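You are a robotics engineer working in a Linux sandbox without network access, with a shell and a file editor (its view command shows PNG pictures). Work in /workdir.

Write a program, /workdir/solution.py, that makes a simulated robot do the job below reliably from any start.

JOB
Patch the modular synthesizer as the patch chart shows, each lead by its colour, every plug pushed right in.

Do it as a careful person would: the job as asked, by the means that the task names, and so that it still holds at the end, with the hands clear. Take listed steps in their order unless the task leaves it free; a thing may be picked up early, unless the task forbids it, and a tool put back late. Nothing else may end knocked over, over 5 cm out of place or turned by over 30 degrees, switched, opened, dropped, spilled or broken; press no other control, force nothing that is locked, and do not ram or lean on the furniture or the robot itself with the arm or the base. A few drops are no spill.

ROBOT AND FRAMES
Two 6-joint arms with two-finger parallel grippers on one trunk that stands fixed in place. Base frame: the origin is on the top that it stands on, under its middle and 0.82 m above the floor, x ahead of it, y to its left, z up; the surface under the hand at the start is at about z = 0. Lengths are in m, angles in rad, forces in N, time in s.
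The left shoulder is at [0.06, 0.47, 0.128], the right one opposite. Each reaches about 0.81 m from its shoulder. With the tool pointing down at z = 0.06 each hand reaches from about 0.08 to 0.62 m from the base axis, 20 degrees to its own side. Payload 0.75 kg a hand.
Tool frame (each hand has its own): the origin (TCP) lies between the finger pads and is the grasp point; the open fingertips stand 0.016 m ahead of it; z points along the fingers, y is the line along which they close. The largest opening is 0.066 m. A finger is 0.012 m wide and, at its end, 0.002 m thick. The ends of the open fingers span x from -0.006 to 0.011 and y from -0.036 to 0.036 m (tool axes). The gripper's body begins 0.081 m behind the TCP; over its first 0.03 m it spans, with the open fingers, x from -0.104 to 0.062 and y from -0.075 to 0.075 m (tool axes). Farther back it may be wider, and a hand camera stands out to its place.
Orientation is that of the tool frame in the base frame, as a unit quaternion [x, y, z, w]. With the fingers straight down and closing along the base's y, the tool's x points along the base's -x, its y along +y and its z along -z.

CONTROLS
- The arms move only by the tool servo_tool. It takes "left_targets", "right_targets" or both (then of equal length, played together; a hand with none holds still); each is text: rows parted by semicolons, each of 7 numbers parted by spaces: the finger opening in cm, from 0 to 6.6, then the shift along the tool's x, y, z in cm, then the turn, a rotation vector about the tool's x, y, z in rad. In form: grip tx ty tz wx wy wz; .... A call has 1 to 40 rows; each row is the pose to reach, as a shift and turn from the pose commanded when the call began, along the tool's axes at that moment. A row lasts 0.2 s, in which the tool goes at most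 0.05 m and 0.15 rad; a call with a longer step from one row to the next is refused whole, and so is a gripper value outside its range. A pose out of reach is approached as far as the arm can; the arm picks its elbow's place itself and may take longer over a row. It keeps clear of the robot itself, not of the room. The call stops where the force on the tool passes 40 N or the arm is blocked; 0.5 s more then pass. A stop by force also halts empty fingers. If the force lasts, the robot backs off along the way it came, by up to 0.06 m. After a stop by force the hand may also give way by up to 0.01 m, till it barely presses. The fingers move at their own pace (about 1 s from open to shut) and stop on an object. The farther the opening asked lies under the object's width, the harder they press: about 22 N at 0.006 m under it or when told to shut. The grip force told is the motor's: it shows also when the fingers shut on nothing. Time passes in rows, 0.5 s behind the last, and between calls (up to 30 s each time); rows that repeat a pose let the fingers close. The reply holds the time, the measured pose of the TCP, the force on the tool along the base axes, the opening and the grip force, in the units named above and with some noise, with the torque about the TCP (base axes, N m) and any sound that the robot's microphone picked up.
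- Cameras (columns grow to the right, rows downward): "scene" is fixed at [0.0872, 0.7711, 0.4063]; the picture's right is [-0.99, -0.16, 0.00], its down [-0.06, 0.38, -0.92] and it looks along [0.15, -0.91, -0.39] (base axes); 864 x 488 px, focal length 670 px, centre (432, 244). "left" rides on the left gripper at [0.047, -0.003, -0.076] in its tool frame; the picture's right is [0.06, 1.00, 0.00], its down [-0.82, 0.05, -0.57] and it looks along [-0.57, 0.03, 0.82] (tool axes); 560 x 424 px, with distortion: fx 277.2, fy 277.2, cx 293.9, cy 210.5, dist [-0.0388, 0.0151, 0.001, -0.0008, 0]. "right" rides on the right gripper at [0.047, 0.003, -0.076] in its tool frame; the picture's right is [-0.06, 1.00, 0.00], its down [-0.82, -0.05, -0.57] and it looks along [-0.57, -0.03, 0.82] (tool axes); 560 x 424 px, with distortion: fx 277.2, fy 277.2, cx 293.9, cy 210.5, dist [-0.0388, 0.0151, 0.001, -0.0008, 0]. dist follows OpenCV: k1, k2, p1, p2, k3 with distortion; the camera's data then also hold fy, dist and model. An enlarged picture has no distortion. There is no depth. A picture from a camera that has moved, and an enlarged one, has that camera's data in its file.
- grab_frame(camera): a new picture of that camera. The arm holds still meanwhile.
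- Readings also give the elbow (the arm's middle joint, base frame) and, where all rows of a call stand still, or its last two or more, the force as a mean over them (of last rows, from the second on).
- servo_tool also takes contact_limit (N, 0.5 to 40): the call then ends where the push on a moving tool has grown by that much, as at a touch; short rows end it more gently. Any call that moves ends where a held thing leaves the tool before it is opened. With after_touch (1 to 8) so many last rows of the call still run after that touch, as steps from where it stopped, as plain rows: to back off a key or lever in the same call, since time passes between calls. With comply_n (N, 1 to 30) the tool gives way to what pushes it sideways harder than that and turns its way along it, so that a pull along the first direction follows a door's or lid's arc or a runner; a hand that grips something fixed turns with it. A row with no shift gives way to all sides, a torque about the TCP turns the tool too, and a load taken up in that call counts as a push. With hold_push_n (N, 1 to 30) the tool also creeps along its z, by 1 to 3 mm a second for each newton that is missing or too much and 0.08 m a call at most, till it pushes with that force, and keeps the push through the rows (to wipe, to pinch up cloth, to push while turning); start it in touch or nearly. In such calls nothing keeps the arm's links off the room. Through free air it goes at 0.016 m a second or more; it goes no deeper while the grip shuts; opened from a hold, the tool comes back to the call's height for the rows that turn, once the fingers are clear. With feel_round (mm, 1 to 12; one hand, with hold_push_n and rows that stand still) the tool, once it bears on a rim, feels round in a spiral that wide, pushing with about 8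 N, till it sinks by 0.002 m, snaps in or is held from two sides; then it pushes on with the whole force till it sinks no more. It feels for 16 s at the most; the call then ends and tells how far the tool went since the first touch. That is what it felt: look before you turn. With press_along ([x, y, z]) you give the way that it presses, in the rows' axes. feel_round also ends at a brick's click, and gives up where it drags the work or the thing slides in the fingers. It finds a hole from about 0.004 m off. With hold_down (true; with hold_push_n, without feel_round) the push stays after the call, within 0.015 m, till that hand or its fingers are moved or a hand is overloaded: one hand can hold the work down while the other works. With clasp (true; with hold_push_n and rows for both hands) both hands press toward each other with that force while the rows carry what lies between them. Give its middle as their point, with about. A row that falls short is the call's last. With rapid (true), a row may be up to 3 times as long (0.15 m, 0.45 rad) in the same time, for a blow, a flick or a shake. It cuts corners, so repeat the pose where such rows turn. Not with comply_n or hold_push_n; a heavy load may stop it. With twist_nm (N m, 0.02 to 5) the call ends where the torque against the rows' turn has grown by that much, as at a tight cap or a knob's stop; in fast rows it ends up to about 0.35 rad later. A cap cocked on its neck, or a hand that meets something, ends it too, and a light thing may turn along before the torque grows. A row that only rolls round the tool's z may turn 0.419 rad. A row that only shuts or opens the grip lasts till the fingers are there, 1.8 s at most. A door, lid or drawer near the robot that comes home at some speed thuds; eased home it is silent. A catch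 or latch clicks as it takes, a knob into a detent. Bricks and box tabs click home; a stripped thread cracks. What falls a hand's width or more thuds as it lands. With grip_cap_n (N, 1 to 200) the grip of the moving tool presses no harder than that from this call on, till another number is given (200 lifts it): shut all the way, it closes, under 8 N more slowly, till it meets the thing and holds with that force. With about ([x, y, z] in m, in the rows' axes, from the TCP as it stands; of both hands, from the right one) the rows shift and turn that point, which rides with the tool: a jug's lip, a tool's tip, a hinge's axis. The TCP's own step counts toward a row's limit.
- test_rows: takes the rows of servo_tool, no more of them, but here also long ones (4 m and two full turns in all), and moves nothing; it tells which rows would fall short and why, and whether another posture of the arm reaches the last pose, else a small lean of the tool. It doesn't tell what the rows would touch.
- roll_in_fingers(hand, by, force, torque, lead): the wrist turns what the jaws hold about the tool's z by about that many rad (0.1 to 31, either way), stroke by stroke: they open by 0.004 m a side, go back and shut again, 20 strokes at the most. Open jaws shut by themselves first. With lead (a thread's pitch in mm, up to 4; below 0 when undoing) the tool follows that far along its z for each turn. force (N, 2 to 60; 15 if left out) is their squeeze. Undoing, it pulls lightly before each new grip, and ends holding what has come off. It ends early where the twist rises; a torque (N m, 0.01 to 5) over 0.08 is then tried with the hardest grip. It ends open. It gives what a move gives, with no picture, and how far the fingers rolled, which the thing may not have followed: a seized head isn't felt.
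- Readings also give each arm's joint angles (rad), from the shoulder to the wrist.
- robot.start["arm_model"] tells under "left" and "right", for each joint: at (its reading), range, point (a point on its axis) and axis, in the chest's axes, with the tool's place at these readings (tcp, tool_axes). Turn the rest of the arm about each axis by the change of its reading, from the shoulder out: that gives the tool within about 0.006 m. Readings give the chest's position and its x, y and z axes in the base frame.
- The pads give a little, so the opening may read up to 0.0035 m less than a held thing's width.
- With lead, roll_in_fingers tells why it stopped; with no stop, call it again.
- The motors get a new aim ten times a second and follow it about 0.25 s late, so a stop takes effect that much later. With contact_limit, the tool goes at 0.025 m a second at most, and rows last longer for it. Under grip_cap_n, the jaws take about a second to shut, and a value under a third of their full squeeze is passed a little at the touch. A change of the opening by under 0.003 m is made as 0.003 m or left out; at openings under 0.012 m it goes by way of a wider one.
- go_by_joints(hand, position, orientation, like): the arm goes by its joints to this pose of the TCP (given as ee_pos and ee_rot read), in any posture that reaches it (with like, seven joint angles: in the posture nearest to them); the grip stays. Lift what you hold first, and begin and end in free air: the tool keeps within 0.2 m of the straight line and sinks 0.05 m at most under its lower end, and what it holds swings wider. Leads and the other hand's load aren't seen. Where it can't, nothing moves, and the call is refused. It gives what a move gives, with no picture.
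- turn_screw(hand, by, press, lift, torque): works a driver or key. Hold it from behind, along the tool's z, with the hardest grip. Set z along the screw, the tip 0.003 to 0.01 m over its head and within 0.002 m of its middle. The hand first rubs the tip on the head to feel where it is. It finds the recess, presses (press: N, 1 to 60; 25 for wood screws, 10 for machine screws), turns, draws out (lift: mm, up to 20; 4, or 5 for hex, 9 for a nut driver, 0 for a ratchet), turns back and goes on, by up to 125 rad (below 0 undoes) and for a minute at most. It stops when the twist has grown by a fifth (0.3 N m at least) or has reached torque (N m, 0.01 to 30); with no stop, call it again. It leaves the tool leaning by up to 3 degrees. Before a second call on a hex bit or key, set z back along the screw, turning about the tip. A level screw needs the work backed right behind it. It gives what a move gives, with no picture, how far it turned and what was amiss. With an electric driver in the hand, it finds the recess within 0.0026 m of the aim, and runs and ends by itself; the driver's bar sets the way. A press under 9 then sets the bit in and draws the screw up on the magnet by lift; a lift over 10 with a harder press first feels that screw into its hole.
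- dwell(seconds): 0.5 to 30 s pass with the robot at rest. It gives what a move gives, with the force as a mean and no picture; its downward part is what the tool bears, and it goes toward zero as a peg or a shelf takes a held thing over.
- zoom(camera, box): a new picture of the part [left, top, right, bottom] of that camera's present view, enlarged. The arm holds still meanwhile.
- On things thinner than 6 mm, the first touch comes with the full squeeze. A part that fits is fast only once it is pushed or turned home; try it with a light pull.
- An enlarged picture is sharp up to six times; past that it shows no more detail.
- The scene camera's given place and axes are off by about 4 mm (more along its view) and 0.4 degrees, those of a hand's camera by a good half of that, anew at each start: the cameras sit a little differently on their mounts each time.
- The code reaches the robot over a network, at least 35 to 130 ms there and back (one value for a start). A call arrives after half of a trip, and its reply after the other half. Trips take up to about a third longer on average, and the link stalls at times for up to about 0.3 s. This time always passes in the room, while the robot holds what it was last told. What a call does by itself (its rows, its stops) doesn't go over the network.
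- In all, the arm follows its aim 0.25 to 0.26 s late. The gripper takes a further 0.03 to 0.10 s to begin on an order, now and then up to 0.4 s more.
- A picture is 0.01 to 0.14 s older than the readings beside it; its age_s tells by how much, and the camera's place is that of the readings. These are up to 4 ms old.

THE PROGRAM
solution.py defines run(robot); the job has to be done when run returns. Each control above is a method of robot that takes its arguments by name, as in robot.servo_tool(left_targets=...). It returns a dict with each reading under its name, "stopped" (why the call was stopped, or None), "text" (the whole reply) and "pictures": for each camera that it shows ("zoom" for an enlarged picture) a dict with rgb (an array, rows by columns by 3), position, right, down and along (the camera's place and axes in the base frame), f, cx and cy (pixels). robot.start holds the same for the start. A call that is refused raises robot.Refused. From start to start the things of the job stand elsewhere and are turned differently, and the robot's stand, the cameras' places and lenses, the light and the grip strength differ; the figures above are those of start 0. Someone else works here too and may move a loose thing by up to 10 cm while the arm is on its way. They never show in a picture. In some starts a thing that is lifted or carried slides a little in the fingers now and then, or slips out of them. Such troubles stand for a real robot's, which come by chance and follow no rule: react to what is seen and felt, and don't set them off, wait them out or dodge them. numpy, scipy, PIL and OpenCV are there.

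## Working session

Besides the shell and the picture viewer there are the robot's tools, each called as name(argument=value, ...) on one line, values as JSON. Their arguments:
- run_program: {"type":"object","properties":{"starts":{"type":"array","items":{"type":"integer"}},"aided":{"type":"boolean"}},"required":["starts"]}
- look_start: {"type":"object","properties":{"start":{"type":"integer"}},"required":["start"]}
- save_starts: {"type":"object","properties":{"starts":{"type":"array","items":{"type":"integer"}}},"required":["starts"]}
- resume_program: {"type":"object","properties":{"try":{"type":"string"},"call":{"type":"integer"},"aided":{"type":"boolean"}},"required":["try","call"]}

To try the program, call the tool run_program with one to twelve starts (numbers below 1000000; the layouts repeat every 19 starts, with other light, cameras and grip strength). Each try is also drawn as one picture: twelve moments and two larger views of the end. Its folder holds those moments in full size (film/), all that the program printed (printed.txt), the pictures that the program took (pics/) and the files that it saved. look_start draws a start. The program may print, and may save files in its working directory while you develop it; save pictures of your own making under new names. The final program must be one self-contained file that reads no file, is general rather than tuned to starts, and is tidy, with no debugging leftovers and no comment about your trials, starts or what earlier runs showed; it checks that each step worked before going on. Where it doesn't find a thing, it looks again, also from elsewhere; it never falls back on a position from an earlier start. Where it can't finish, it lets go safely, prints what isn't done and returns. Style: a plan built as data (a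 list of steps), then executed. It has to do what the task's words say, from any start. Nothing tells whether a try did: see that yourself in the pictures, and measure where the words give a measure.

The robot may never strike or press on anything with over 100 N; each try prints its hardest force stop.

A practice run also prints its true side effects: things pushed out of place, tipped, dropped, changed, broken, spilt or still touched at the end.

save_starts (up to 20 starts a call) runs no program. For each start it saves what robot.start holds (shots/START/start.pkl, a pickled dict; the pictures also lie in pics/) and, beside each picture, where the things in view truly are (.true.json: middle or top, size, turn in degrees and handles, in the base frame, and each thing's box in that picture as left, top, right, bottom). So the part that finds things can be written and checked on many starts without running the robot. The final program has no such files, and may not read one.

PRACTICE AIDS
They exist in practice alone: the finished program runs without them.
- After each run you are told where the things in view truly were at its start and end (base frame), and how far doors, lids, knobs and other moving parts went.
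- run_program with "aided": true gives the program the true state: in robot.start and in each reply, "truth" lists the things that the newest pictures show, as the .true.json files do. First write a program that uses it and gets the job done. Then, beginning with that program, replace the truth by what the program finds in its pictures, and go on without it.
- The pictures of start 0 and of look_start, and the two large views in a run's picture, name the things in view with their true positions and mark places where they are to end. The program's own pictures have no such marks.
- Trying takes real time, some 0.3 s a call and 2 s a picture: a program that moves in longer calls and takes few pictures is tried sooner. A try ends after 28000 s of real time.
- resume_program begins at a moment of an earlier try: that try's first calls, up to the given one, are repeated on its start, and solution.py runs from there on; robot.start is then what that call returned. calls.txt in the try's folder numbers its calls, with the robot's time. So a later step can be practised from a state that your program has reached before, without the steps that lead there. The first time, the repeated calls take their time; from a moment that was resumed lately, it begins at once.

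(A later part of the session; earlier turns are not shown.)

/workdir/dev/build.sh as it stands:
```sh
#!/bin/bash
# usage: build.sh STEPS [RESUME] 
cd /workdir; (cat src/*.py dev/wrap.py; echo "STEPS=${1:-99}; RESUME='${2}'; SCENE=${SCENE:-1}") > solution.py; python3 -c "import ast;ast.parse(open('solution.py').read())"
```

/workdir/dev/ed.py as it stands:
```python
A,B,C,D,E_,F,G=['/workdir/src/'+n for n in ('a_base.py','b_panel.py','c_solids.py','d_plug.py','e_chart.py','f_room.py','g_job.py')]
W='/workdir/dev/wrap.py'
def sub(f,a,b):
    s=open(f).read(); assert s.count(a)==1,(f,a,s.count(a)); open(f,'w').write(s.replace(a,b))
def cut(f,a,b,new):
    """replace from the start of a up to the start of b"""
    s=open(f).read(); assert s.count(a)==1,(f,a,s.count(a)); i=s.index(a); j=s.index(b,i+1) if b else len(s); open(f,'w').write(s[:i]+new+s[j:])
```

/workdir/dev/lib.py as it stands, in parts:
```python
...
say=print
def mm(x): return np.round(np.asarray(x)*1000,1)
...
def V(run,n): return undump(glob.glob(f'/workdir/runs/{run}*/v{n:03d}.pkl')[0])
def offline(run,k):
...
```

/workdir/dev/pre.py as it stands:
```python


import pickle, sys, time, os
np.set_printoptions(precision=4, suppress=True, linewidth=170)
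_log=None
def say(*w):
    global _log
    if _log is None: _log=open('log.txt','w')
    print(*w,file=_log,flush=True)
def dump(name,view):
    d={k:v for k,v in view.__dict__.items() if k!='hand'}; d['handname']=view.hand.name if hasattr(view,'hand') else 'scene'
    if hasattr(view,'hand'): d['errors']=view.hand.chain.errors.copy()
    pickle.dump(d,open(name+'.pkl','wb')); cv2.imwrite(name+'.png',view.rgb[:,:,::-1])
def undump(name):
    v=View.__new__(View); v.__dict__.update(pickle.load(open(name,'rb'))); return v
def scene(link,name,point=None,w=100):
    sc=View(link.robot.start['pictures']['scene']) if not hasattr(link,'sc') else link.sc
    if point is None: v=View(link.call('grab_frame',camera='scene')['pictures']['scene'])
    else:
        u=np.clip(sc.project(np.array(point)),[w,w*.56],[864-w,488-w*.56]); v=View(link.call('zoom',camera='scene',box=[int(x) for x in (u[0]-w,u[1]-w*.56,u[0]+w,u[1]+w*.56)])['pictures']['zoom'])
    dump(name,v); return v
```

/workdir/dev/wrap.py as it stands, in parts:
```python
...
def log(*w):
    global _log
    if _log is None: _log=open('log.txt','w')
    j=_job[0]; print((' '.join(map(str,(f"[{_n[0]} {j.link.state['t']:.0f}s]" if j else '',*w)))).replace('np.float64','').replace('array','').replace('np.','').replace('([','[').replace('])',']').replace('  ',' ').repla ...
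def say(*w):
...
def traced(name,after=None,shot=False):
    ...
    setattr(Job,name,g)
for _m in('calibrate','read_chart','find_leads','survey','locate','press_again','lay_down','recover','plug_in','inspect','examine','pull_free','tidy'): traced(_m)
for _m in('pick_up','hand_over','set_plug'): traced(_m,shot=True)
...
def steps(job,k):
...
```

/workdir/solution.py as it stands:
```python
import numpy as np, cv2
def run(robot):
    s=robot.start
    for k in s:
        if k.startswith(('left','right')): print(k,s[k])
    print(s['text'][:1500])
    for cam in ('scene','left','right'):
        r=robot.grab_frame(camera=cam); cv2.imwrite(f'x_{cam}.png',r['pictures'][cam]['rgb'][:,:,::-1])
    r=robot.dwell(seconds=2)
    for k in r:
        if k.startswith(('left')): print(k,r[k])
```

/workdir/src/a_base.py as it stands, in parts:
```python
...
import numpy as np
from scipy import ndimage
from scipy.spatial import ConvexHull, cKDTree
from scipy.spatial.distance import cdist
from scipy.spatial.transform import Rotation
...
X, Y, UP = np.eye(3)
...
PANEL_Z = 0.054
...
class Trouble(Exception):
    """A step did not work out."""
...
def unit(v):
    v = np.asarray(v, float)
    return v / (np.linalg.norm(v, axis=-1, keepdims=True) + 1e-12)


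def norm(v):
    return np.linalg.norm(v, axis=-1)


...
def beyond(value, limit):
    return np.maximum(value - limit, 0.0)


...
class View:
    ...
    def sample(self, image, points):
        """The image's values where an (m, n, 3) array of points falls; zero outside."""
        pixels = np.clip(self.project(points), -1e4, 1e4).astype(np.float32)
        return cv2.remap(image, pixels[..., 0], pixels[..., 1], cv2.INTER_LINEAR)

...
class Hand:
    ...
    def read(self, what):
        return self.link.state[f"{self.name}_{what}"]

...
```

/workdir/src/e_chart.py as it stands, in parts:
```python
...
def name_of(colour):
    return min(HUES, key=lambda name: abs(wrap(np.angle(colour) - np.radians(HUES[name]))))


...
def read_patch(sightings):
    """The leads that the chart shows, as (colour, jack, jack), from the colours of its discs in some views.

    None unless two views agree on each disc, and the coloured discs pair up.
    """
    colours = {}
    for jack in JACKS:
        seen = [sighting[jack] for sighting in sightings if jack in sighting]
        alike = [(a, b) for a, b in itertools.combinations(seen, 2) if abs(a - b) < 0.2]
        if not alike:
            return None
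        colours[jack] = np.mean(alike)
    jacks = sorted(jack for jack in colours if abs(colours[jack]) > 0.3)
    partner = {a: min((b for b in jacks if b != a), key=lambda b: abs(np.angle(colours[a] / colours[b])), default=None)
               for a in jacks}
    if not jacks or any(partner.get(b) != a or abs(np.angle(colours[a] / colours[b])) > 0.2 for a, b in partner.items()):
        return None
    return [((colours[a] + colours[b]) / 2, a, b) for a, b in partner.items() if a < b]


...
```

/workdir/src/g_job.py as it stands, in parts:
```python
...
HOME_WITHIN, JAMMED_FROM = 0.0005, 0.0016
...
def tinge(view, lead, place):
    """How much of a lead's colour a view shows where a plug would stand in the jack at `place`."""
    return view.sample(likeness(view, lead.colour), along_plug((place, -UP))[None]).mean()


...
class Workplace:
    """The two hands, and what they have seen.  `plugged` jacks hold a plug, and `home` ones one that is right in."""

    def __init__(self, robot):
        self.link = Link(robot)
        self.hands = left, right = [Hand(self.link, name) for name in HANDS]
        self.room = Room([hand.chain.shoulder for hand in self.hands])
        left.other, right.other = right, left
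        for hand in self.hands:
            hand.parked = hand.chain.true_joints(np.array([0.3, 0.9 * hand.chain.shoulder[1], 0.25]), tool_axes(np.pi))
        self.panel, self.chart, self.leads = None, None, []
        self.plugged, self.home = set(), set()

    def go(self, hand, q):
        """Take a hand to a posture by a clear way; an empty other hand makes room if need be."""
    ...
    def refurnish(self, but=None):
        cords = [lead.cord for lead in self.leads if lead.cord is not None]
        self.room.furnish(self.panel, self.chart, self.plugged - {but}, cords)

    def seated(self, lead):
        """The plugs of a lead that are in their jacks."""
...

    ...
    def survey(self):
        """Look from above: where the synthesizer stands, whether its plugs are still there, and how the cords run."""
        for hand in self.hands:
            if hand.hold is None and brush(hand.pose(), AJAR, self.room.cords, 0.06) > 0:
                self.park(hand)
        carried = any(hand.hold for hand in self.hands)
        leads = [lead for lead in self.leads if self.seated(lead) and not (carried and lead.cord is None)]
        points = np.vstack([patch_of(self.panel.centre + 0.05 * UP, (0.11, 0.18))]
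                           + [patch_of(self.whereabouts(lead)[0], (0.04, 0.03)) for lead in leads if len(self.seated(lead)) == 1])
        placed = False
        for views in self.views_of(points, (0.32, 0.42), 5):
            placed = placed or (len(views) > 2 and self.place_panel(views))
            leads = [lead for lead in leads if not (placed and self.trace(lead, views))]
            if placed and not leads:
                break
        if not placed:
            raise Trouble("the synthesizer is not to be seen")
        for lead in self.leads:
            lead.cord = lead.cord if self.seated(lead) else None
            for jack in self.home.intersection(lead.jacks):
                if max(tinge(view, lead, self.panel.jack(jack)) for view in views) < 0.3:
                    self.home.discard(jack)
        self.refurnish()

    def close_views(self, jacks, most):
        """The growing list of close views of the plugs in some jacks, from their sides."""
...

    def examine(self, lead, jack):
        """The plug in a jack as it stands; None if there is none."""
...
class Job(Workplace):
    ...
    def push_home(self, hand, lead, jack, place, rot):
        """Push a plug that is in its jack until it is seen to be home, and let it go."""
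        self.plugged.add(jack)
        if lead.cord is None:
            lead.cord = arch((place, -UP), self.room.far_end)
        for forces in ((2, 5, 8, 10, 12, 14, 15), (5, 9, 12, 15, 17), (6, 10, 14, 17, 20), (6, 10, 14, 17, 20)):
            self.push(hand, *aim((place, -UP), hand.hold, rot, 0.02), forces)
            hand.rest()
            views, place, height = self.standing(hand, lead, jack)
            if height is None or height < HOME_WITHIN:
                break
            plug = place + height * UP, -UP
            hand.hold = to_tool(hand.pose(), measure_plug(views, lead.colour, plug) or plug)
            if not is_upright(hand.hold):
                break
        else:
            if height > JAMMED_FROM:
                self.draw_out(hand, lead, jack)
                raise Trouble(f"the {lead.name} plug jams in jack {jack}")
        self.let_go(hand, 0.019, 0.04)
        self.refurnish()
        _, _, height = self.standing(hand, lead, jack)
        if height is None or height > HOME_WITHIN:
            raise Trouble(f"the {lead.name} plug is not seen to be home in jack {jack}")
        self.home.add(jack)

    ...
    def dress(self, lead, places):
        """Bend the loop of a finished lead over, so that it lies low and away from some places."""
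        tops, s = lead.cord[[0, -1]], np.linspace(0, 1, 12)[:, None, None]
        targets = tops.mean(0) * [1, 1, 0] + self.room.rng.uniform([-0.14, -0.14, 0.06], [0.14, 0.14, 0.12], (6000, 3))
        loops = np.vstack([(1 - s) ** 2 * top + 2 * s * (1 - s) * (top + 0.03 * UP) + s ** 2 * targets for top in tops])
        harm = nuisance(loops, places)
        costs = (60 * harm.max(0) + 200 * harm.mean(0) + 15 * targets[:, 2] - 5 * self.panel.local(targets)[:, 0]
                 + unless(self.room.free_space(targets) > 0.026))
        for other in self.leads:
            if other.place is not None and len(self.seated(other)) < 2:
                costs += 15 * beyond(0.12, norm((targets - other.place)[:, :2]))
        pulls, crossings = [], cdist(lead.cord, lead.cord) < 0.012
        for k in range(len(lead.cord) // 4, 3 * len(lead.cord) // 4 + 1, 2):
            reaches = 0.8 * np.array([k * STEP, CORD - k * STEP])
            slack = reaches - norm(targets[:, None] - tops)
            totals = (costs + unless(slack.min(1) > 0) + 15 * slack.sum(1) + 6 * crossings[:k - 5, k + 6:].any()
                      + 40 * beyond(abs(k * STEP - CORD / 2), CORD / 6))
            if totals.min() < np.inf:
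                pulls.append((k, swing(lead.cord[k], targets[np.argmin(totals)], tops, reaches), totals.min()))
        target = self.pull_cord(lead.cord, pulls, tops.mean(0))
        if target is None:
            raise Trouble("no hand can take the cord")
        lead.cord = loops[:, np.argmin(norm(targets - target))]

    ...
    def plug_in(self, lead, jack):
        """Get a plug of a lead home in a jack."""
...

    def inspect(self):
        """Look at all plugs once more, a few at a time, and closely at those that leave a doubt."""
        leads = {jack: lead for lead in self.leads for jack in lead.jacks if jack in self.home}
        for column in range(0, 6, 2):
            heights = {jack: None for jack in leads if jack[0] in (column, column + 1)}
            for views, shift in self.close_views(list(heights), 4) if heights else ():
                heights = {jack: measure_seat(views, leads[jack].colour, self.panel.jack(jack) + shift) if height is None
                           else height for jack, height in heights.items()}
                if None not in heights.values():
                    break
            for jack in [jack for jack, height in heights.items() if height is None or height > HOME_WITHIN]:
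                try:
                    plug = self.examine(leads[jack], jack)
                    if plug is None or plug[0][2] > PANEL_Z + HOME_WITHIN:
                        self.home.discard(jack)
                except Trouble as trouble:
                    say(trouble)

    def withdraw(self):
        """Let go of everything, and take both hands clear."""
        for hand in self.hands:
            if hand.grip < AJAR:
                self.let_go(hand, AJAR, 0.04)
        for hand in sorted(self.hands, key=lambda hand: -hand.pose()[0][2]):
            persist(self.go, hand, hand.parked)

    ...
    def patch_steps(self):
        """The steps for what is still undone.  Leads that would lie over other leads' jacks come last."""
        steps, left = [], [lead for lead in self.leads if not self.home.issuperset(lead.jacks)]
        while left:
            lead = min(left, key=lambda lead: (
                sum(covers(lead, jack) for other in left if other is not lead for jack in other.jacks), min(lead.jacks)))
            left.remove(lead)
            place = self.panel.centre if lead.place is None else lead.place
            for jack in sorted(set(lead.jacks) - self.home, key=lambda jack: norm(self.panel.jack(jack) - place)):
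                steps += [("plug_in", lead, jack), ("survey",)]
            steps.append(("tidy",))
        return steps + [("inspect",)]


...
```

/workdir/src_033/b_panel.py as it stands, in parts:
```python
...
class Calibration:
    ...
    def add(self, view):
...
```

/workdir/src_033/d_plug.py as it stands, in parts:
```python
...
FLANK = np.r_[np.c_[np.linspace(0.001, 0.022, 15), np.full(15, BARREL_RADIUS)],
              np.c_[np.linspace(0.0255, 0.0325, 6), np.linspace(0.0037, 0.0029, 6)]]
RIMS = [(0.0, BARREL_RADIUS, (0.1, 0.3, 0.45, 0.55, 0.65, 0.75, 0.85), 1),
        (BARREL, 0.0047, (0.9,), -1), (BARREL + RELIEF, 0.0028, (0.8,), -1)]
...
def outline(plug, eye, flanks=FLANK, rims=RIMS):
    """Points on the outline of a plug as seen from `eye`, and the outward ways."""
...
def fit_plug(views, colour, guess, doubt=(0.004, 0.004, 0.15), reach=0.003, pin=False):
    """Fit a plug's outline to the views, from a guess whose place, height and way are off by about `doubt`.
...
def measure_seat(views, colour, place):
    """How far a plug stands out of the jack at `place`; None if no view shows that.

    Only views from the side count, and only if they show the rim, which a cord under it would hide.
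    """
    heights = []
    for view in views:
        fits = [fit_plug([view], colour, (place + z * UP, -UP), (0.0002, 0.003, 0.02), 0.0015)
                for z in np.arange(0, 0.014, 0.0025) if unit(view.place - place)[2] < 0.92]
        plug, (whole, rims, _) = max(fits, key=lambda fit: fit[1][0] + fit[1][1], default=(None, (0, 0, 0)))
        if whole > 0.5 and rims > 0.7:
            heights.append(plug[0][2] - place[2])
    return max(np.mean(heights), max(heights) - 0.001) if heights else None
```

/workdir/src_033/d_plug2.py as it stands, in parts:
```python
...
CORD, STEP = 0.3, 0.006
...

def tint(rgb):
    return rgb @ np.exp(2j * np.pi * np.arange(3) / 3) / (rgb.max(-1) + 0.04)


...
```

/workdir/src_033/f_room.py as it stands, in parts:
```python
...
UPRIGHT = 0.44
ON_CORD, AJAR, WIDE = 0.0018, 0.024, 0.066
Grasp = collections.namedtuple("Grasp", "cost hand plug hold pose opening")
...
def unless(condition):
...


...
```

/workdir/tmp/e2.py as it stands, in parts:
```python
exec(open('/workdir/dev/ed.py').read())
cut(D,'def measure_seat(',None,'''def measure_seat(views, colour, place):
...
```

```bash
cd /workdir; cat > tmp/e35.py <<'EOF'
exec(open('/workdir/dev/ed.py').read())
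sub(E_,"if abs(a - b) < 0.2]","if abs(a - b) < 0.25]")
sub(F,"ON_CORD, AJAR, WIDE = 0.0018,","ON_CORD, AJAR, WIDE = 0.0022,")
sub(A,"from scipy import ndimage\n","from scipy import ndimage\nfrom scipy.sparse.csgraph import shortest_path\n")
sub('/workdir/src/d_plug2.py','''def tint(rgb):''','''def least_lengths(cord):
    """How much cord lies at least between each of its points and either end: a trace may stray where strands meet."""
    gaps = cdist(cord, cord)
    return shortest_path(gaps * (gaps < 0.012), indices=[0, len(cord) - 1]).T


def tint(rgb):''')
sub(G,'''        pulls, crossings = [], cdist(lead.cord, lead.cord) < 0.012
''','''        pulls, lengths = [], least_lengths(lead.cord)
''')
sub(G,'''            reaches = 0.8 * np.array([k * STEP, CORD - k * STEP])
            slack = reaches - norm(targets[:, None] - tops)
            totals = (costs + unless(slack.min(1) > 0) + 15 * slack.sum(1) + 6 * crossings[:k - 5, k + 6:].any()
                      + 40 * beyond(abs(k * STEP - CORD / 2), CORD / 6))
''','''            reaches = 0.8 * lengths[k]
            slack = reaches - norm(targets[:, None] - tops)
            totals = (costs + unless(slack.min(1) > 0) + 15 * slack.sum(1) + 60 * (CORD - lengths[k].sum())
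                      + 40 * beyond(CORD / 3, lengths[k].min()))
''')
sub(G,'''        self.plugged, self.home = set(), set()
''','''        self.plugged, self.home, self.unseen = set(), set(), set()
''')
sub(G,'''    """The two hands, and what they have seen.  `plugged` jacks hold a plug, and `home` ones one that is right in."""
''','''    """The two hands, and what they have seen.

    `plugged` jacks hold a plug, `home` ones one that is right in, and `unseen` ones didn't show theirs lately.
    """
''')
sub(G,'''            for jack in self.home.intersection(lead.jacks):
                if max(tinge(view, lead, self.panel.jack(jack)) for view in views) < 0.3:
                    self.home.discard(jack)
        self.refurnish()
''','''        self.unseen = {jack for lead in self.leads for jack in self.home.intersection(lead.jacks)
                       if max(tinge(view, lead, self.panel.jack(jack)) for view in views) < 0.65}
        self.refurnish()
''')
cut(G,'''    def inspect(self):''','''    def withdraw(self):''','''    def still_home(self, lead, jack):
        """Look closely at a plug that was home, and tell whether it still is."""
        try:
            plug = self.examine(lead, jack)
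            if plug is None or plug[0][2] > PANEL_Z + HOME_WITHIN:
                self.home.discard(jack)
        except Trouble as trouble:
            say(trouble)
        return jack in self.home

    def mend(self):
        """Put back any plug that has come out of its jack."""
        for lead in self.leads:
            for jack in self.unseen.intersection(lead.jacks):
                if not self.still_home(lead, jack):
                    self.plug_in(lead, jack)
                    self.survey()

    def inspect(self):
        """Look at all plugs once more, a few at a time, and closely at those that leave a doubt."""
        leads = {jack: lead for lead in self.leads for jack in lead.jacks if jack in self.home}
        for column in range(0, 6, 2):
            heights = {jack: None for jack in leads if jack[0] in (column, column + 1)}
            for views, shift in self.close_views(list(heights), 4) if heights else ():
                heights = {jack: measure_seat(views, leads[jack].colour, self.panel.jack(jack) + shift) if height is None
                           else height for jack, height in heights.items()}
                if None not in heights.values():
                    break
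            for jack, height in heights.items():
                if height is None or height > HOME_WITHIN:
                    self.still_home(leads[jack], jack)

''')
sub(G,'''            steps.append(("tidy",))''','''            steps += [("tidy",), ("mend",)]''')
sub(W,"'pull_free','tidy'): traced(_m)","'pull_free','tidy','still_home'): traced(_m)")
EOF
python3 tmp/e35.py; cat > tmp/t5.py <<'EOF'
exec(open('/workdir/dev/lib.py').read())
import re
res=[]
for run in ('034_start15','034_start16','034_start17','034_start18','029_start13','029_start9','027_start25'):
    for l in open(f'/workdir/runs/{run}/log.txt'):
        m=re.search(r' seat (\w+) \[([\d,]+)\] (\S+)',l)
        if not m: continue
        for n in map(int,m.group(2).split(',')):
            v=V(run,n)
            if name_of(v.colour)!=m.group(1): continue
            place=v.guess[0]
            fits = [fit_plug([v], v.colour, (place + z * UP, -UP), (0.0002, 0.003, 0.02), 0.0015) for z in np.arange(0, 0.014, 0.0025) if unit(v.place - place)[2] < 0.92]
            plug, (whole, rims, _) = max(fits, key=lambda fit: fit[1][0] + fit[1][1], default=(None, (0, 0, 0)))
            if not (whole>.5 and rims>.7): continue
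            pts,ways=outline(plug,v.place,FLANK[:0],RIMS[:1])
            c=v.sample(np.abs(v.chroma),(pts+.0015*ways)[None])[0]
            res.append((run,n,m.group(1),round((plug[0][2]-place[2])*1000,1),round(float(np.median(c)),2),round(float(np.mean(c>.35)),2)))
res=sorted(set(res))
print(len(res))
print('cover',[r for r in res if r[5]>.2])
print('high',[r for r in res if r[3]>.5])
print(np.percentile([r[4] for r in res],[50,90,97]))
EOF
time python3 tmp/t5.py 2>&1 | sed 's/np.float64//g' | cut -c1-3500
```

```text
420
cover [('029_start13', 69, 'yellow', (-0.5), 0.17, 0.36), ('029_start13', 267, 'green', (-0.3), 0.18, 0.43), ('029_start13', 269, 'green', (0.1), 0.06, 0.43), ('029_start13', 327, 'blue', (-0.4), 0.04, 0.29), ('034_start15', 266, 'green', (-0.5), 0.14, 0.29), ('034_start16', 60, 'red', (-0.4), 0.11, 0.29), ('034_start16', 265, 'orange', (-3.2), 0.67, 1.0), ('034_start16', 270, 'orange', (0.1), 0.67, 0.86), ('034_start16', 271, 'orange', (-1.6), 0.67, 1.0), ('034_start16', 272, 'orange', (-0.0), 0.67, 0.79), ('034_start16', 285, 'orange', (-0.1), 0.67, 0.71), ('034_start16', 346, 'orange', (0.8), 0.67, 0.79), ('034_start16', 347, 'orange', (-0.3), 0.05, 0.29), ('034_start16', 394, 'blue', (-0.9), 0.02, 0.43), ('034_start17', 187, 'orange', (-0.5), 0.17, 0.36), ('034_start18', 237, 'green', (0.5), 0.04, 0.43), ('034_start18', 239, 'green', (-0.2), 0.02, 0.43)]
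high [('027_start25', 68, 'yellow', (1.0), 0.13, 0.0), ('027_start25', 69, 'yellow', (0.9), 0.1, 0.0), ('027_start25', 70, 'yellow', (1.1), 0.11, 0.0), ('027_start25', 71, 'yellow', (0.9), 0.09, 0.0), ('027_start25', 276, 'orange', (1.1), 0.04, 0.0), ('027_start25', 277, 'orange', (0.9), 0.05, 0.0), ('027_start25', 279, 'orange', (0.8), 0.05, 0.0), ('029_start13', 106, 'blue', (1.5), 0.1, 0.0), ('029_start13', 108, 'blue', (1.8), 0.07, 0.0), ('029_start13', 110, 'blue', (2.5), 0.05, 0.0), ('029_start13', 112, 'blue', (2.5), 0.05, 0.0), ('029_start13', 277, 'blue', (3.1), 0.06, 0.07), ('029_start13', 279, 'blue', (3.1), 0.03, 0.0), ('029_start13', 292, 'blue', (0.6), 0.06, 0.0), ('029_start13', 313, 'blue', (3.4), 0.08, 0.14), ('029_start13', 314, 'blue', (3.2), 0.08, 0.14), ('029_start13', 321, 'orange', (0.7), 0.06, 0.0), ('029_start13', 328, 'blue', (0.8), 0.05, 0.0), ('034_start15', 278, 'blue', (0.7), 0.03, 0.0), ('034_start15', 305, 'blue', (0.6), 0.07, 0.0), ('034_start16', 171, 'purple', (0.8), 0.05, 0.0), ('034_start16', 175, 'purple', (0.7), 0.05, 0.0), ('034_start16', 177, 'purple', (0.6), 0.05, 0.0), ('034_start16', 334, 'green', (0.6), 0.07, 0.0), ('034_start16', 346, 'orange', (0.8), 0.67, 0.79), ('034_start16', 401, 'blue', (1.4), 0.02, 0.0), ('034_start16', 403, 'blue', (1.2), 0.02, 0.0), ('034_start16', 404, 'blue', (0.8), 0.07, 0.0), ('034_start16', 407, 'orange', (0.7), 0.03, 0.0), ('034_start16', 409, 'blue', (1.2), 0.03, 0.0), ('034_start16', 410, 'blue', (1.4), 0.02, 0.0), ('034_start18', 263, 'blue', (0.9), 0.02, 0.0)]
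[0.05   0.12   0.1643]
real	1m37.441s
user	1m36.674s
sys	0m0.426s
```

```bash
cd /workdir; cat > tmp/e36.py <<'EOF'
exec(open('/workdir/dev/ed.py').read())
sub(D,'''    Only views from the side count, and only if they show the rim, which a cord under it would hide.
''','''    Only views from the side count, and only if they show the rim against the panel, with no cord along it.
''')
sub(D,'''        if whole > 0.5 and rims > 0.7:
            heights.append(plug[0][2] - place[2])
''','''        if whole > 0.5 and rims > 0.7:
            rim, ways = outline(plug, view.place, FLANK[:0], RIMS[:1])
            if np.median(view.sample(np.abs(view.chroma), (rim + 0.0015 * ways)[None])) < 0.35:
                heights.append(plug[0][2] - place[2])
''')
sub(G,'''        """Push a plug that is in its jack until it is seen to be home, and let it go."""
        self.plugged.add(jack)
''','''        """Push a plug that is in its jack until it is seen to be home, and let it go.

        One whose seat stays hidden passes as home only when it has been gripped and pushed a second time.
        """
        again = jack in self.plugged
        self.plugged.add(jack)
''')
sub(G,'''        if height is None or height > HOME_WITHIN:
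            raise Trouble(f"the {lead.name} plug is not seen''','''        if not (again if height is None else height < HOME_WITHIN):
            raise Trouble(f"the {lead.name} plug is not seen''')
EOF
python3 tmp/e36.py; dev/build.sh; cat > tmp/t6.py <<'EOF'
exec(open('/workdir/dev/lib.py').read())
for run,k in (('034_start16',5),('034_start15',7),('034_start18',9)):
    job=offline(run,k)
    for l in job.leads:
        if l.cord is not None and len(job.seated(l))==2:
            L=least_lengths(l.cord); print(run,l.name,mm(L[[12,18,25,32,38]]).round().tolist())
EOF
python3 tmp/t6.py; cp -r src src_036
```

```text
034_start16 red [[71.0, 94.0], [107.0, 129.0], [130.0, 148.0], [88.0, 106.0], [77.0, 70.0]]
034_start16 yellow [[70.0, 225.0], [106.0, 189.0], [148.0, 148.0], [189.0, 107.0], [224.0, 71.0]]
034_start15 red [[70.0, 135.0], [106.0, 170.0], [76.0, 145.0], [34.0, 104.0], [5.0, 70.0]]
034_start15 blue [[71.0, 225.0], [106.0, 189.0], [148.0, 148.0], [188.0, 107.0], [224.0, 71.0]]
034_start18 red [[71.0, 145.0], [107.0, 181.0], [88.0, 147.0], [47.0, 105.0], [11.0, 69.0]]
034_start18 yellow [[72.0, 111.0], [108.0, 75.0], [148.0, 111.0], [146.0, 107.0], [115.0, 71.0]]
034_start18 blue [[71.0, 149.0], [107.0, 121.0], [130.0, 148.0], [113.0, 108.0], [149.0, 72.0]]
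034_start18 purple [[71.0, 83.0], [107.0, 119.0], [136.0, 148.0], [95.0, 107.0], [70.0, 72.0]]
```

run_program(starts=[20,23,29,19])

```text
start 20: the program ran to its end; ended at 2715 s after 1715 calls; force stops 0; side effects: none; picture: runs/036_start20/film.png
truly, at the start (base frame, m): red patch lead middle [0.196, 0.19, 0.01]; red plug middle [0.178, 0.095, 0.013], turned 99.0 degrees; red plug middle [0.222, 0.097, 0.013], turned 57.0 degrees; yellow patch lead middle [0.221, -0.407, 0.01]; yellow plug middle [0.195, -0.314, 0.013], turned 109.0 degrees; yellow plug middle [0.239, -0.312, 0.013], turned 132.0 degrees; blue patch lead middle [0.288, 0.193, 0.01]; blue plug middle [0.27, 0.099, 0.013], turned 152.0 degrees; blue plug middle [0.314, 0.101, 0.013], turned 48.0 degrees; green patch lead middle [0.313, -0.403, 0.01]; green plug middle [0.287, -0.31, 0.013], turned 98.0 degrees; green plug middle [0.331, -0.308, 0.013], turned 103.0 degrees; purple patch lead middle [0.38, 0.197, 0.01]; purple plug middle [0.362, 0.103, 0.013], turned 100.0 degrees; purple plug middle [0.406, 0.104, 0.013], turned 141.0 degrees; orange patch lead middle [0.405, -0.399, 0.01]
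truly, at the end (base frame, m): red patch lead middle [0.348, -0.005, 0.097]; red plug middle [0.297, -0.031, 0.064], turned 172.0 degrees; red plug middle [0.295, 0.017, 0.064], turned -97.0 degrees; yellow patch lead middle [0.294, -0.043, 0.103]; yellow plug middle [0.261, 0.015, 0.064], turned 63.0 degrees; yellow plug middle [0.299, -0.079, 0.064], turned -126.0 degrees; blue patch lead middle [0.242, -0.094, 0.082]; blue plug middle [0.229, -0.034, 0.064], turned -26.0 degrees; blue plug middle [0.301, -0.127, 0.064], turned -95.0 degrees; green patch lead middle [0.288, -0.151, 0.132]; green plug middle [0.265, -0.081, 0.064], turned 46.0 degrees; green plug middle [0.271, -0.225, 0.064], turned 22.0 degrees; purple patch lead middle [0.314, -0.127, 0.109]; purple plug middle [0.267, -0.129, 0.064], turned 150.0 degrees; purple plug middle [0.269, -0.177, 0.064], turned -70.0 degrees; orange patch lead middle [0.306, -0.169, 0.12]
yellow lead, jack (2, 0): the pin doesn't find jack (2, 0); trying again
yellow lead, jack (2, 0): the pin doesn't find jack (2, 0); trying again
yellow lead, jack (2, 0): the pin doesn't find jack (2, 0); trying again
yellow lead: the right hand was stopped: stopped in row 2 (right hand): the held thing left the tool; the commanded pose is now the measured one
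blue lead: the right hand was stopped: stopped in row 2 (right hand): the held thing left the tool; the commanded pose is now the measured one
yellow lead: the right hand was stopped: stopped in row 2 (right hand): the held thing left the tool; the commanded pose is now the measured one
undone []

start 23: the program ran to its end; ended at 2427 s after 1437 calls; force stops 0; side effects: none; picture: runs/036_start23/film.png
truly, at the start (base frame, m): red patch lead middle [0.254, 0.189, 0.01]; red plug middle [0.232, 0.095, 0.013], turned 96.0 degrees; red plug middle [0.276, 0.095, 0.013], turned 53.0 degrees; yellow patch lead middle [0.253, -0.408, 0.01]; yellow plug middle [0.231, -0.314, 0.013], turned 108.0 degrees; yellow plug middle [0.275, -0.314, 0.013], turned 130.0 degrees; blue patch lead middle [0.346, 0.188, 0.01]; blue plug middle [0.324, 0.095, 0.013], turned 149.0 degrees; blue plug middle [0.368, 0.094, 0.013], turned 47.0 degrees; green patch lead middle [0.345, -0.408, 0.01]; green plug middle [0.323, -0.314, 0.013], turned 95.0 degrees; green plug middle [0.367, -0.315, 0.013], turned 98.0 degrees; purple patch lead middle [0.438, 0.188, 0.01]; purple plug middle [0.416, 0.094, 0.013], turned 96.0 degrees; purple plug middle [0.46, 0.094, 0.013], turned 139.0 degrees; orange patch lead middle [0.437, -0.409, 0.01]
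truly, at the end (base frame, m): red patch lead middle [0.397, -0.005, 0.119]; red plug middle [0.345, 0.009, 0.064], turned -158.0 degrees; red plug middle [0.344, -0.039, 0.064], turned 173.0 degrees; yellow patch lead middle [0.362, -0.066, 0.103]; yellow plug middle [0.311, 0.009, 0.064], turned -33.0 degrees; yellow plug middle [0.344, -0.087, 0.064], turned -51.0 degrees; blue patch lead middle [0.34, -0.067, 0.106]; blue plug middle [0.344, -0.135, 0.064], turned -116.0 degrees; blue plug middle [0.277, -0.038, 0.064], turned 139.0 degrees; green patch lead middle [0.347, -0.171, 0.102]; green plug middle [0.31, -0.087, 0.064], turned -90.0 degrees; green plug middle [0.309, -0.23, 0.064], turned -91.0 degrees; purple patch lead middle [0.348, -0.138, 0.107]; purple plug middle [0.31, -0.135, 0.064], turned 146.0 degrees; purple plug middle [0.31, -0.182, 0.064], turned 26.0 degrees; orange patch lead middle [0.326, -0.188, 0.091]
orange lead, jack (5, 0): jack (5, 0) has no plug in it; trying again
undone []

start 29: the program ran to its end; ended at 2695 s after 1593 calls; force stops 0; side effects: none; picture: runs/036_start29/film.png
truly, at the start (base frame, m): red patch lead middle [0.2, 0.235, 0.01]; red plug middle [0.182, 0.14, 0.013], turned 98.0 degrees; red plug middle [0.225, 0.142, 0.013], turned 58.0 degrees; yellow patch lead middle [0.224, -0.362, 0.01]; yellow plug middle [0.198, -0.269, 0.013], turned 109.0 degrees; yellow plug middle [0.242, -0.267, 0.013], turned 132.0 degrees; blue patch lead middle [0.292, 0.238, 0.01]; blue plug middle [0.273, 0.144, 0.013], turned 152.0 degrees; blue plug middle [0.317, 0.145, 0.013], turned 48.0 degrees; green patch lead middle [0.316, -0.358, 0.01]; green plug middle [0.29, -0.265,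 0.013], turned 97.0 degrees; green plug middle [0.334, -0.263, 0.013], turned 103.0 degrees; purple patch lead middle [0.384, 0.242, 0.01]; purple plug middle [0.365, 0.147, 0.013], turned 100.0 degrees; purple plug middle [0.409, 0.149, 0.013], turned 141.0 degrees; orange patch lead middle [0.408, -0.354, 0.01]
truly, at the end (base frame, m): red patch lead middle [0.268, 0.071, 0.084]; red plug middle [0.3, 0.012, 0.064], turned 39.0 degrees; red plug middle [0.298, 0.06, 0.064], turned -157.0 degrees; yellow patch lead middle [0.331, 0.019, 0.118]; yellow plug middle [0.264, 0.059, 0.064], turned 157.0 degrees; yellow plug middle [0.302, -0.036, 0.064], turned 16.0 degrees; blue patch lead middle [0.297, -0.017, 0.107]; blue plug middle [0.304, -0.084, 0.064], turned -88.0 degrees; blue plug middle [0.232, 0.01, 0.064], turned 122.0 degrees; green patch lead middle [0.302, -0.101, 0.113]; green plug middle [0.274, -0.181, 0.064], turned -138.0 degrees; green plug middle [0.268, -0.037, 0.064], turned 174.0 degrees; purple patch lead middle [0.323, -0.094, 0.108]; purple plug middle [0.272, -0.133, 0.064], turned 49.0 degrees; purple plug middle [0.27, -0.085, 0.064], turned 171.0 degrees; orange patch lead middle [0.239, -0.131, 0.082]
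red lead: the left hand was stopped: stopped in row 2 (left hand): the held thing left the tool; the commanded pose is now the measured one
blue lead, jack (3, 0): the left hand was stopped: stopped in row 6 (left hand): the held thing left the tool; the commanded pose is now the measured one; trying again
blue lead, jack (3, 0): the left hand has no plug in its fingers; trying again
blue lead, jack (3, 0): the left hand has no plug in its fingers; trying again
blue lead, jack (3, 0): the left hand finds no clear way; trying again
orange lead: the right hand was stopped: stopped in row 2 (right hand): the held thing left the tool; the commanded pose is now the measured one
undone []

start 19: the program ran to its end; ended at 2729 s after 1658 calls; force stops 1, the hardest at 43 N; side effects: none; picture: runs/036_start19/film.png
truly, at the start (base frame, m): red patch lead middle [0.176, 0.257, 0.01]; yellow patch lead middle [0.219, -0.338, 0.01]; yellow plug middle [0.19, -0.246, 0.013], turned 110.0 degrees; yellow plug middle [0.234, -0.243, 0.013], turned 134.0 degrees; blue patch lead middle [0.268, 0.264, 0.01]; blue plug middle [0.297, 0.172, 0.013], turned 52.0 degrees; green patch lead middle [0.311, -0.332, 0.01]; green plug middle [0.282, -0.24, 0.013], turned 100.0 degrees; green plug middle [0.326, -0.236, 0.013], turned 106.0 degrees; purple patch lead middle [0.36, 0.27, 0.01]; purple plug middle [0.345, 0.175, 0.013], turned 101.0 degrees; purple plug middle [0.388, 0.178, 0.013], turned 143.0 degrees; orange patch lead middle [0.402, -0.325, 0.01]; orange plug middle [0.374, -0.233, 0.013], turned 110.0 degrees; orange plug middle [0.418, -0.23, 0.013], turned 134.0 degrees; modular synthesizer middle [0.274, -0.035, 0.037], turned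 -86.0 degrees
truly, at the end (base frame, m): red patch lead middle [0.332, 0.072, 0.108]; red plug middle [0.283, 0.037, 0.064], turned -150.0 degrees; red plug middle [0.28, 0.085, 0.064], turned 18.0 degrees; yellow patch lead middle [0.308, 0.034, 0.113]; yellow plug middle [0.246, 0.082, 0.064], turned 84.0 degrees; yellow plug middle [0.287, -0.011, 0.064], turned -72.0 degrees; blue patch lead middle [0.288, -0.019, 0.118]; blue plug middle [0.29, -0.059, 0.064], turned 82.0 degrees; blue plug middle [0.215, 0.032, 0.064], turned -173.0 degrees; green patch lead middle [0.223, -0.084, 0.122]; green plug middle [0.253, -0.014, 0.064], turned -164.0 degrees; green plug middle [0.263, -0.157, 0.064], turned 33.0 degrees; purple patch lead middle [0.299, -0.114, 0.088]; purple plug middle [0.26, -0.109, 0.064], turned -148.0 degrees; purple plug middle [0.256, -0.062, 0.064], turned 146.0 degrees; orange patch lead middle [0.253, -0.112, 0.139]
red lead, jack (0, 0): the left hand was stopped: stopped in row 2 (left hand): the force on the tool passed its limit at 43 N (the readings are from after the stop); the commanded pose is now the measured one; trying again
yellow lead, jack (2, 0): the plug has shifted in the fingers; trying again
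yellow lead: the right hand was stopped: stopped in row 2 (right hand): the held thing left the tool; the commanded pose is now the measured one
blue lead: the right hand was stopped: stopped in row 2 (right hand): the held thing left the tool; the commanded pose is now the measured one
yellow lead: the left hand was stopped: stopped in row 2 (left hand): the held thing left the tool; the commanded pose is now the measured one
orange lead: the right hand was stopped: stopped in row 2 (right hand): the held thing left the tool; the commanded pose is now the measured one
blue lead: the right hand was stopped: stopped in row 2 (right hand): the held thing left the tool; the commanded pose is now the measured one
undone []
```

```bash
cd /workdir; for s in 20 23 29 19; do echo == $s; grep -E "cord width|cord end|dress|left the tool|still_home" runs/036_start$s/log.txt | grep -v SAY | cut -c1-130; done
```

```text
== 20
[745 1097s] dress yellow
[751 1116s] REPLY stopped in row 2 (right hand): the held thing left the tool; the commanded pose is now the measured one ['stoppe
[752 1116s] REPLY stopped (right hand): the held thing left the tool; the commanded pose is now the measured one ['stopped (right 
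[965 1448s] dress blue
[971 1467s] REPLY stopped in row 2 (right hand): the held thing left the tool; the commanded pose is now the measured one ['stoppe
[1160 1760s] dress blue
[1167 1780s]  cord width right 0.0029 5.2 [265.5 -94.  93.6] [-0.2 -0.06 -0.98]
[1169 1785s]  cord end (0.0029,5.1)
[1181 1805s] dress yellow
[1188 1829s] REPLY stopped in row 2 (right hand): the held thing left the tool; the commanded pose is now the measured one ['stopp
[1189 1830s] REPLY stopped (right hand): the held thing left the tool; the commanded pose is now the measured one ['stopped (right
[1442 2229s] dress orange
[1447 2246s]  cord width right 0.0026 1.9 [ 333.9 -163.3 136.6] [-0.45 0.5 -0.74]
[1449 2250s]  cord end (0.0027,2.7)
[1460 2268s] dress yellow
[1466 2284s]  cord width right 0.0029 5.2 [262.7 -43.6 88.3] [ 0.19 0.45 -0.87]
[1468 2289s]  cord end (0.003,5.6)
[1680 2637s] still_home purple (3,1)
== 23
[232 392s] dress red
[239 409s]  cord width left 0.0031 3.7 [433.7  9. 172. ] [ 0.27 -0.18 -0.94]
[241 414s]  cord end (0.0031,4.0)
[439 734s] dress yellow
[446 755s]  cord width right 0.0014 24.4 [ 280.2 -130.9 124.2] [ 0.05 0.  -1. ]
[448 761s]  cord end (0.0017,23.9)
[994 1635s] dress orange
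[999 1651s]  cord width right 0.0024 24.2 [ 289.4 -265.6 146.1] [ 0.02 0.22 -0.98]
[1002 1658s]  cord end (0.0024,24.4)
[1013 1676s] still_home red (1,0)
[1024 1698s] still_home orange (5,0)
[1409 2367s] still_home blue (1,2)
== 29
[274 434s] dress red
[281 449s] REPLY stopped in row 2 (left hand): the held thing left the tool; the commanded pose is now the measured one ['stopped 
[515 857s] dress yellow
[521 872s]  cord width left 0.0031 6.0 [324.5 23.4 210. ] [ 0.1 -0.31 -0.95]
[523 877s]  cord end (0.0031,5.7)
[662 1106s] REPLY stopped in row 6 (left hand): the held thing left the tool; the commanded pose is now the measured one ['stopped
[1112 1872s] dress purple
[1118 1888s]  cord width right 0.0031 5.2 [ 300.1 -103.5 219.7] [-0.13 0.28 -0.95]
[1120 1893s]  cord end (0.0031,4.6)
[1326 2224s] dress purple
[1331 2242s]  cord width right 0.0031 13.6 [382.8 -78.1 138.6] [-0.17 0.37 -0.91]
[1333 2246s]  cord end (0.0031,4.0)
[1344 2263s] dress orange
[1350 2282s] REPLY stopped in row 2 (right hand): the held thing left the tool; the commanded pose is now the measured one ['stopp
== 19
[335 519s] dress red
[341 534s]  cord width left 0.0031 4.3 [246. 136.1 160.7] [ 0.01 0.17 -0.99]
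[344 541s]  cord end (0.0031,4.7)
[571 911s] dress yellow
[577 929s] REPLY stopped in row 2 (right hand): the held thing left the tool; the commanded pose is now the measured one ['stops s
[786 1272s] dress yellow
[792 1290s]  cord width right 0.0034 1.4 [270.  -7.5 195.7] [-0.05 0.29 -0.96]
[795 1297s]  cord end (0.0016,32.7)
[809 1324s] dress blue
[816 1345s]  cord width right 0.0031 4.5 [ 231.8 -109.5 114.8] [ 0.03 0.47 -0.88]
[819 1352s]  cord end (0.0032,5.0)
[1041 1690s] dress blue
[1046 1706s] REPLY stopped in row 2 (right hand): the held thing left the tool; the commanded pose is now the measured one ['stops
[1061 1730s] dress yellow
[1069 1755s] REPLY stopped in row 2 (left hand): the held thing left the tool; the commanded pose is now the measured one ['stops 
[1084 1779s] dress purple
[1091 1799s]  cord width right 0.0013 33.0 [ 346.7 -151.2  92.8] [-0.55 0.14 -0.82]
[1093 1804s]  cord end (0.003,4.6)
[1328 2145s] dress orange
[1335 2166s] REPLY stopped in row 2 (right hand): the held thing left the tool; the commanded pose is now the measured one ['stops
[1349 2190s] dress blue
[1355 2208s] REPLY stopped in row 2 (right hand): the held thing left the tool; the commanded pose is now the measured one ['stops
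[1370 2232s] dress yellow
[1377 2255s]  cord width right 0.0024 27.2 [352.9 22. 155.8] [-0.02 0.32 -0.95]
[1379 2260s]  cord end (0.0024,26.5)
```

View /workdir/runs/036_start19/film.png

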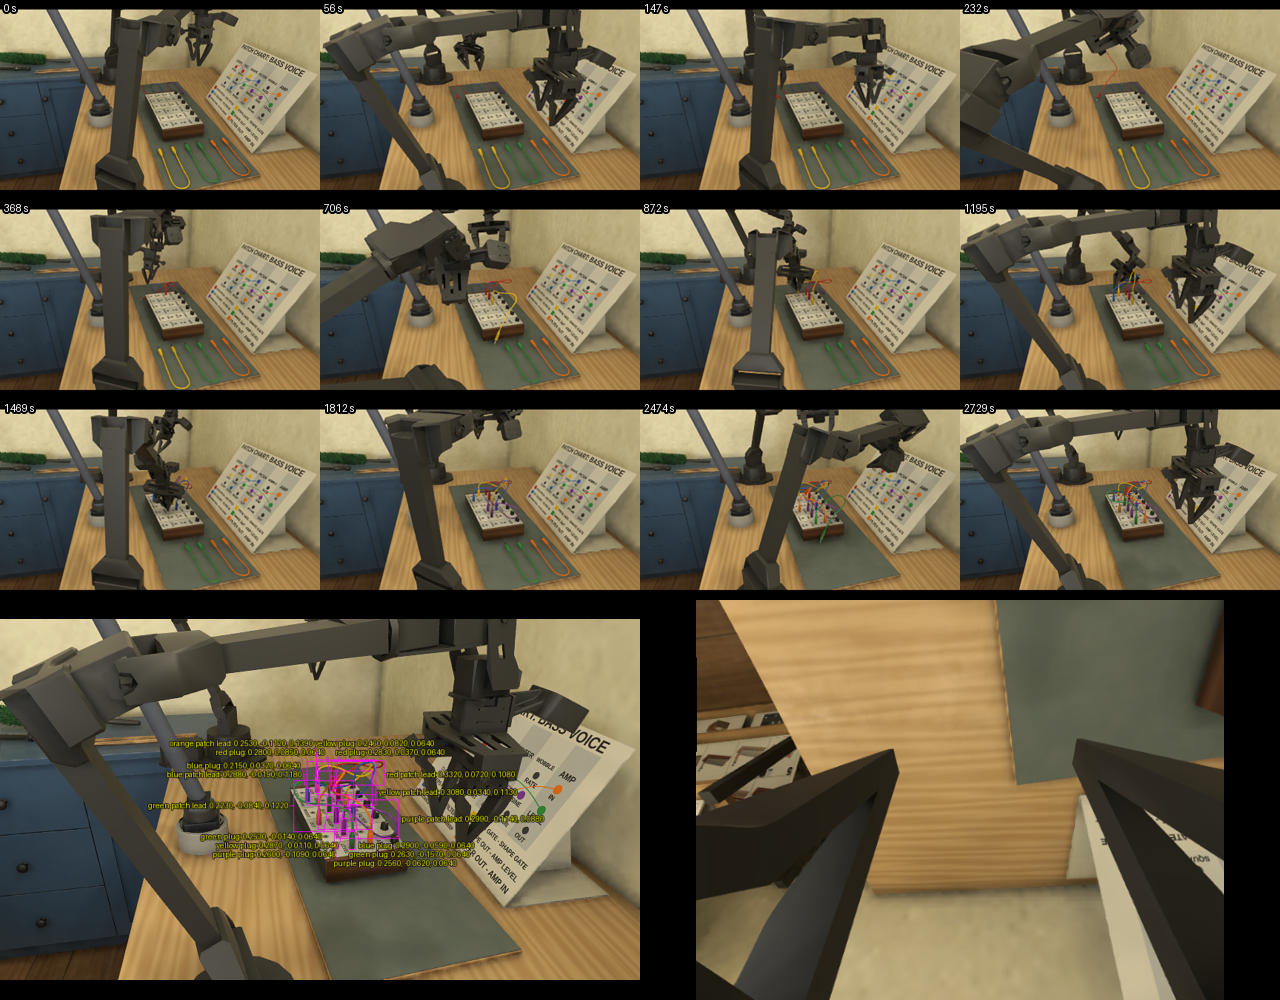

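```bash
cd /workdir; grep -n "grip_cap\|ON_CORD" src_0*/*.py dev/*.py | cut -c1-200; grep -h "cord width\|cord end" runs/03[0-5]*/log.txt runs/029*/log.txt | cut -c1-60 | paste - - | head -60
```

```text
src_033/f_room.py:9:ON_CORD, AJAR, WIDE = 0.0018, 0.024, 0.066
src_033/g_job.py:568:        hand.set_grip(ON_CORD)
src_036/f_room.py:9:ON_CORD, AJAR, WIDE = 0.0022, 0.024, 0.066
src_036/g_job.py:574:        hand.set_grip(ON_CORD)
[484 773s]  cord width right 0.003 5.9 [ 251.9 -133.3  84.7]	[487 780s]  cord end (0.003,5.2)
[680 1173s]  cord width right 0.003 5.1 [199. -72.1 149.5] [	[683 1181s]  cord end (0.003,5.6)
[967 1713s]  cord width left 0.0027 5.3 [323.4 31.1 155. ] [	[969 1718s]  cord end (0.003,5.4)
[1236 2204s]  cord width left 0.002 25.9 [333.6 37.9 145.2] 	[1238 2209s]  cord end (0.002,25.5)
[1516 2727s]  cord width right 0.0032 5.0 [346.3 25. 120.4] 	[1518 2732s]  cord end (0.0032,4.5)
[379 593s]  cord width right 0.0022 32.9 [339.9 40.4 177.3] 	[381 598s]  cord end (0.0022,33.2)
[854 1391s]  cord width right 0.0029 4.7 [289.8 -86.8 121.2]	[856 1397s]  cord end (0.0029,5.3)
[1767 2844s]  cord width right 0.0029 5.7 [ 213.8 -195.2 133	[1770 2851s]  cord end (0.0029,5.2)
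[2135 3534s]  cord width left 0.0029 4.3 [239.6 -27.3 96.4] 	[298 505s]  cord width right 0.0031 5.0 [270.9 102.6 72.7] [
[301 513s]  cord end (0.0031,4.9)	[492 849s]  cord width right 0.0029 4.4 [389.2 47.3 154.2] [
[494 855s]  cord end (0.0031,4.1)	[719 1228s]  cord width right 0.0031 4.6 [332.6  1. 125.5] [
[721 1233s]  cord end (0.0031,4.1)	[946 1614s]  cord width right 0.0031 4.5 [257.7 -57.8 203.4]
[949 1621s]  cord end (0.0031,5.8)	[1162 1986s]  cord width right 0.0033 4.7 [398.9 -74.6 172.9
[1164 1991s]  cord end (0.0033,5.0)	[587 924s]  cord width left 0.002 23.8 [374.8 64. 153.5] [ 0
[589 931s]  cord end (0.002,23.6)	[845 1345s]  cord width left 0.0026 6.6 [329.5 -20.3 176.3] 
[847 1350s]  cord end (0.0029,6.8)	[1297 2052s]  cord width right 0.0029 5.1 [349.9 -71.3 164.6
[1299 2057s]  cord end (0.0029,5.6)	[1324 2112s]  cord width left 0.0029 4.0 [361.7 44.9 160.6] 
[1326 2116s]  cord end (0.0032,4.7)	[462 780s]  cord width left 0.0026 15.7 [394.9 26. 179.3] [-
[464 785s]  cord end (0.003,16.0)	[728 1212s]  cord width right 0.003 3.6 [376.8 -79. 101.8] [
[1063 1864s]  cord width right 0.003 3.5 [369.5 -76.1 117.2]	[1292 2223s]  cord width right 0.002 17.0 [ 349.4 -130.5 189
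[1294 2229s]  cord end (0.002,17.6)	[863 1389s]  cord width right 0.0031 3.9 [283.2 -59.2 97.5] 
[866 1396s]  cord end (0.0031,3.7)	[466 738s]  cord width right 0.0022 10.9 [355.2 -50.5 209.8]
[468 744s]  cord end (0.0026,10.6)	[1186 1921s]  cord width right 0.003 2.6 [ 344.5 -180.5 182.
[1188 1926s]  cord end (0.003,3.1)	[254 384s]  cord width left 0.0022 17.7 [312.2 52.3 220.8] [
[256 390s]  cord end (0.0022,17.2)	[794 1339s]  cord width right 0.0025 11.3 [208.3 -81.1 155.4
[797 1346s]  cord end (0.0025,10.7)	[820 1391s]  cord width left 0.0031 7.5 [365.3 60.6 159.7] [
[822 1395s]  cord end (0.0031,3.8)	[1028 1710s]  cord width right 0.0019 15.0 [343.1 -0.6 160.1
[1030 1716s]  cord end (0.0019,14.6)	[1290 2145s]  cord width right 0.0031 3.6 [338.9  9. 162.2] 
[1292 2150s]  cord end (0.0031,4.4)	[1316 2193s]  cord width right 0.0031 3.9 [ 341.3 -114.7 158
[1318 2197s]  cord end (0.0031,3.9)	
```

```bash
cd /workdir; grep -n "dress orange" -B3 -A40 runs/036_start23/log.txt | cut -c1-220 | head -70; sed -n '995,1003p' runs/036_start23/calls.txt | cut -c1-260
```

```text
351-[994 1635s]  trace purple [179,180,181] 2 0.34 zmax 115.9 mid [ 385. -106. 109.]
352-[994 1635s]  trace orange [179,180,181] 2 0.38 zmax 159.8 mid [ 279. -252. 153.]
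353-[994 1635s] tidy
354:[994 1635s] dress orange
355-[999 1651s]  cord width right 0.0024 24.2 [ 289.4 -265.6 146.1] [ 0.02 0.22 -0.98]
356-[1002 1658s]  cord end (0.0024,24.4)
357-[1003 1662s]  pull_cord [ 401.1 -157.6  82.3]
358-[1004 1662s] survey
359-[1013 1676s]  place_panel (True,[ 327.1,-114.3, -6.5])
360-[1013 1676s]  trace red [182,183,184] 2 0.62 zmax 135.2 mid [453. -2. 128.]
361-[1013 1676s]  trace yellow [182,183,184] 2 0.25 zmax 114.4 mid [310.  2. 76.]
362-[1013 1676s]  trace blue [182,183,184] 2 0.28 zmax 114.4 mid [366. -51. 57.]
363-[1013 1676s]  trace purple [182,183,184] 2 0.34 zmax 118.8 mid [ 394. -116. 115.]
364-[1013 1676s]  trace orange [182,183,184] 2 0.29 zmax 170.3 mid [ 357. -208. 166.]
365-[1013 1676s] still_home red (1,0)
366-[1013 1676s] examine red (1,0)
367-[1020 1691s]  seat red [185,186] None
368-[1024 1698s]  seat red [185,186,187] 0.3
369-[1024 1698s] still_home orange (5,0)
370-[1024 1698s] examine orange (5,0)
371-[1032 1716s]  seat orange [188,189] None
372-[1035 1721s]  seat orange [188,189,190] None
373-[1040 1734s]  seat orange [188,189,190,191] None
374-[1045 1749s]  seat orange [188,189,190,191,192] None
375-[1045 1749s]  search orange [188,189,190,191,192] [[372.0,-235.0,90.0],[0.2,0.6,0.8],0.65)]
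376-[1045 1749s]  measure [188,189,190,191,192] None
377-[1045 1749s] plug_in orange (5,0)
378-[1045 1749s] press_again orange (5,0)
379-[1045 1749s] examine orange (5,0)
380-[1053 1766s]  seat orange [193,194] None
381-[1058 1779s]  seat orange [193,194,195] None
382-[1062 1788s]  seat orange [193,194,195,196] None
383-[1066 1796s]  seat orange [193,194,195,196,197] None
384-[1066 1796s]  search orange [193,194,195,196,197] []
385-[1066 1796s]  measure [193,194,195,196,197] None
386-[1066 1796s] SAY orange lead,jack (5,0): jack (5,0) has no plug in it; trying again
387-[1066 1796s] recover orange (5,0)
388-[1066 1796s] survey
389-[1077 1820s]  place_panel (True,[ 327.1,-114.3, -6.5])
390-[1077 1820s]  trace red [198,199,200] 2 0.58 zmax 130.5 mid [453. -5. 130.]
391-[1077 1820s]  trace yellow [198,199,200] 2 0.31 zmax 119.8 mid [382. -87. 98.]
392-[1077 1820s]  trace blue [198,199,200] 2 0.35 zmax 116.3 mid [380. -48. 97.]
393-[1077 1820s]  trace purple [198,199,200] 2 0.39 zmax 119.5 mid [ 382. -103. 109.]
394-[1077 1820s]  search orange [198,199,200] [[272.0,-138.0,48.0],[-0.0,0.0,-1.0],0.77)]
995 1643.4 s servo_tool
996 1646.9 s servo_tool
997 1647.7 s servo_tool
998 1649.5 s servo_tool
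999 1651.4 s servo_tool
1000 1656.2 s servo_tool
1001 1656.9 s servo_tool
1002 1658.3 s servo_tool
1003 1662.1 s servo_tool
```

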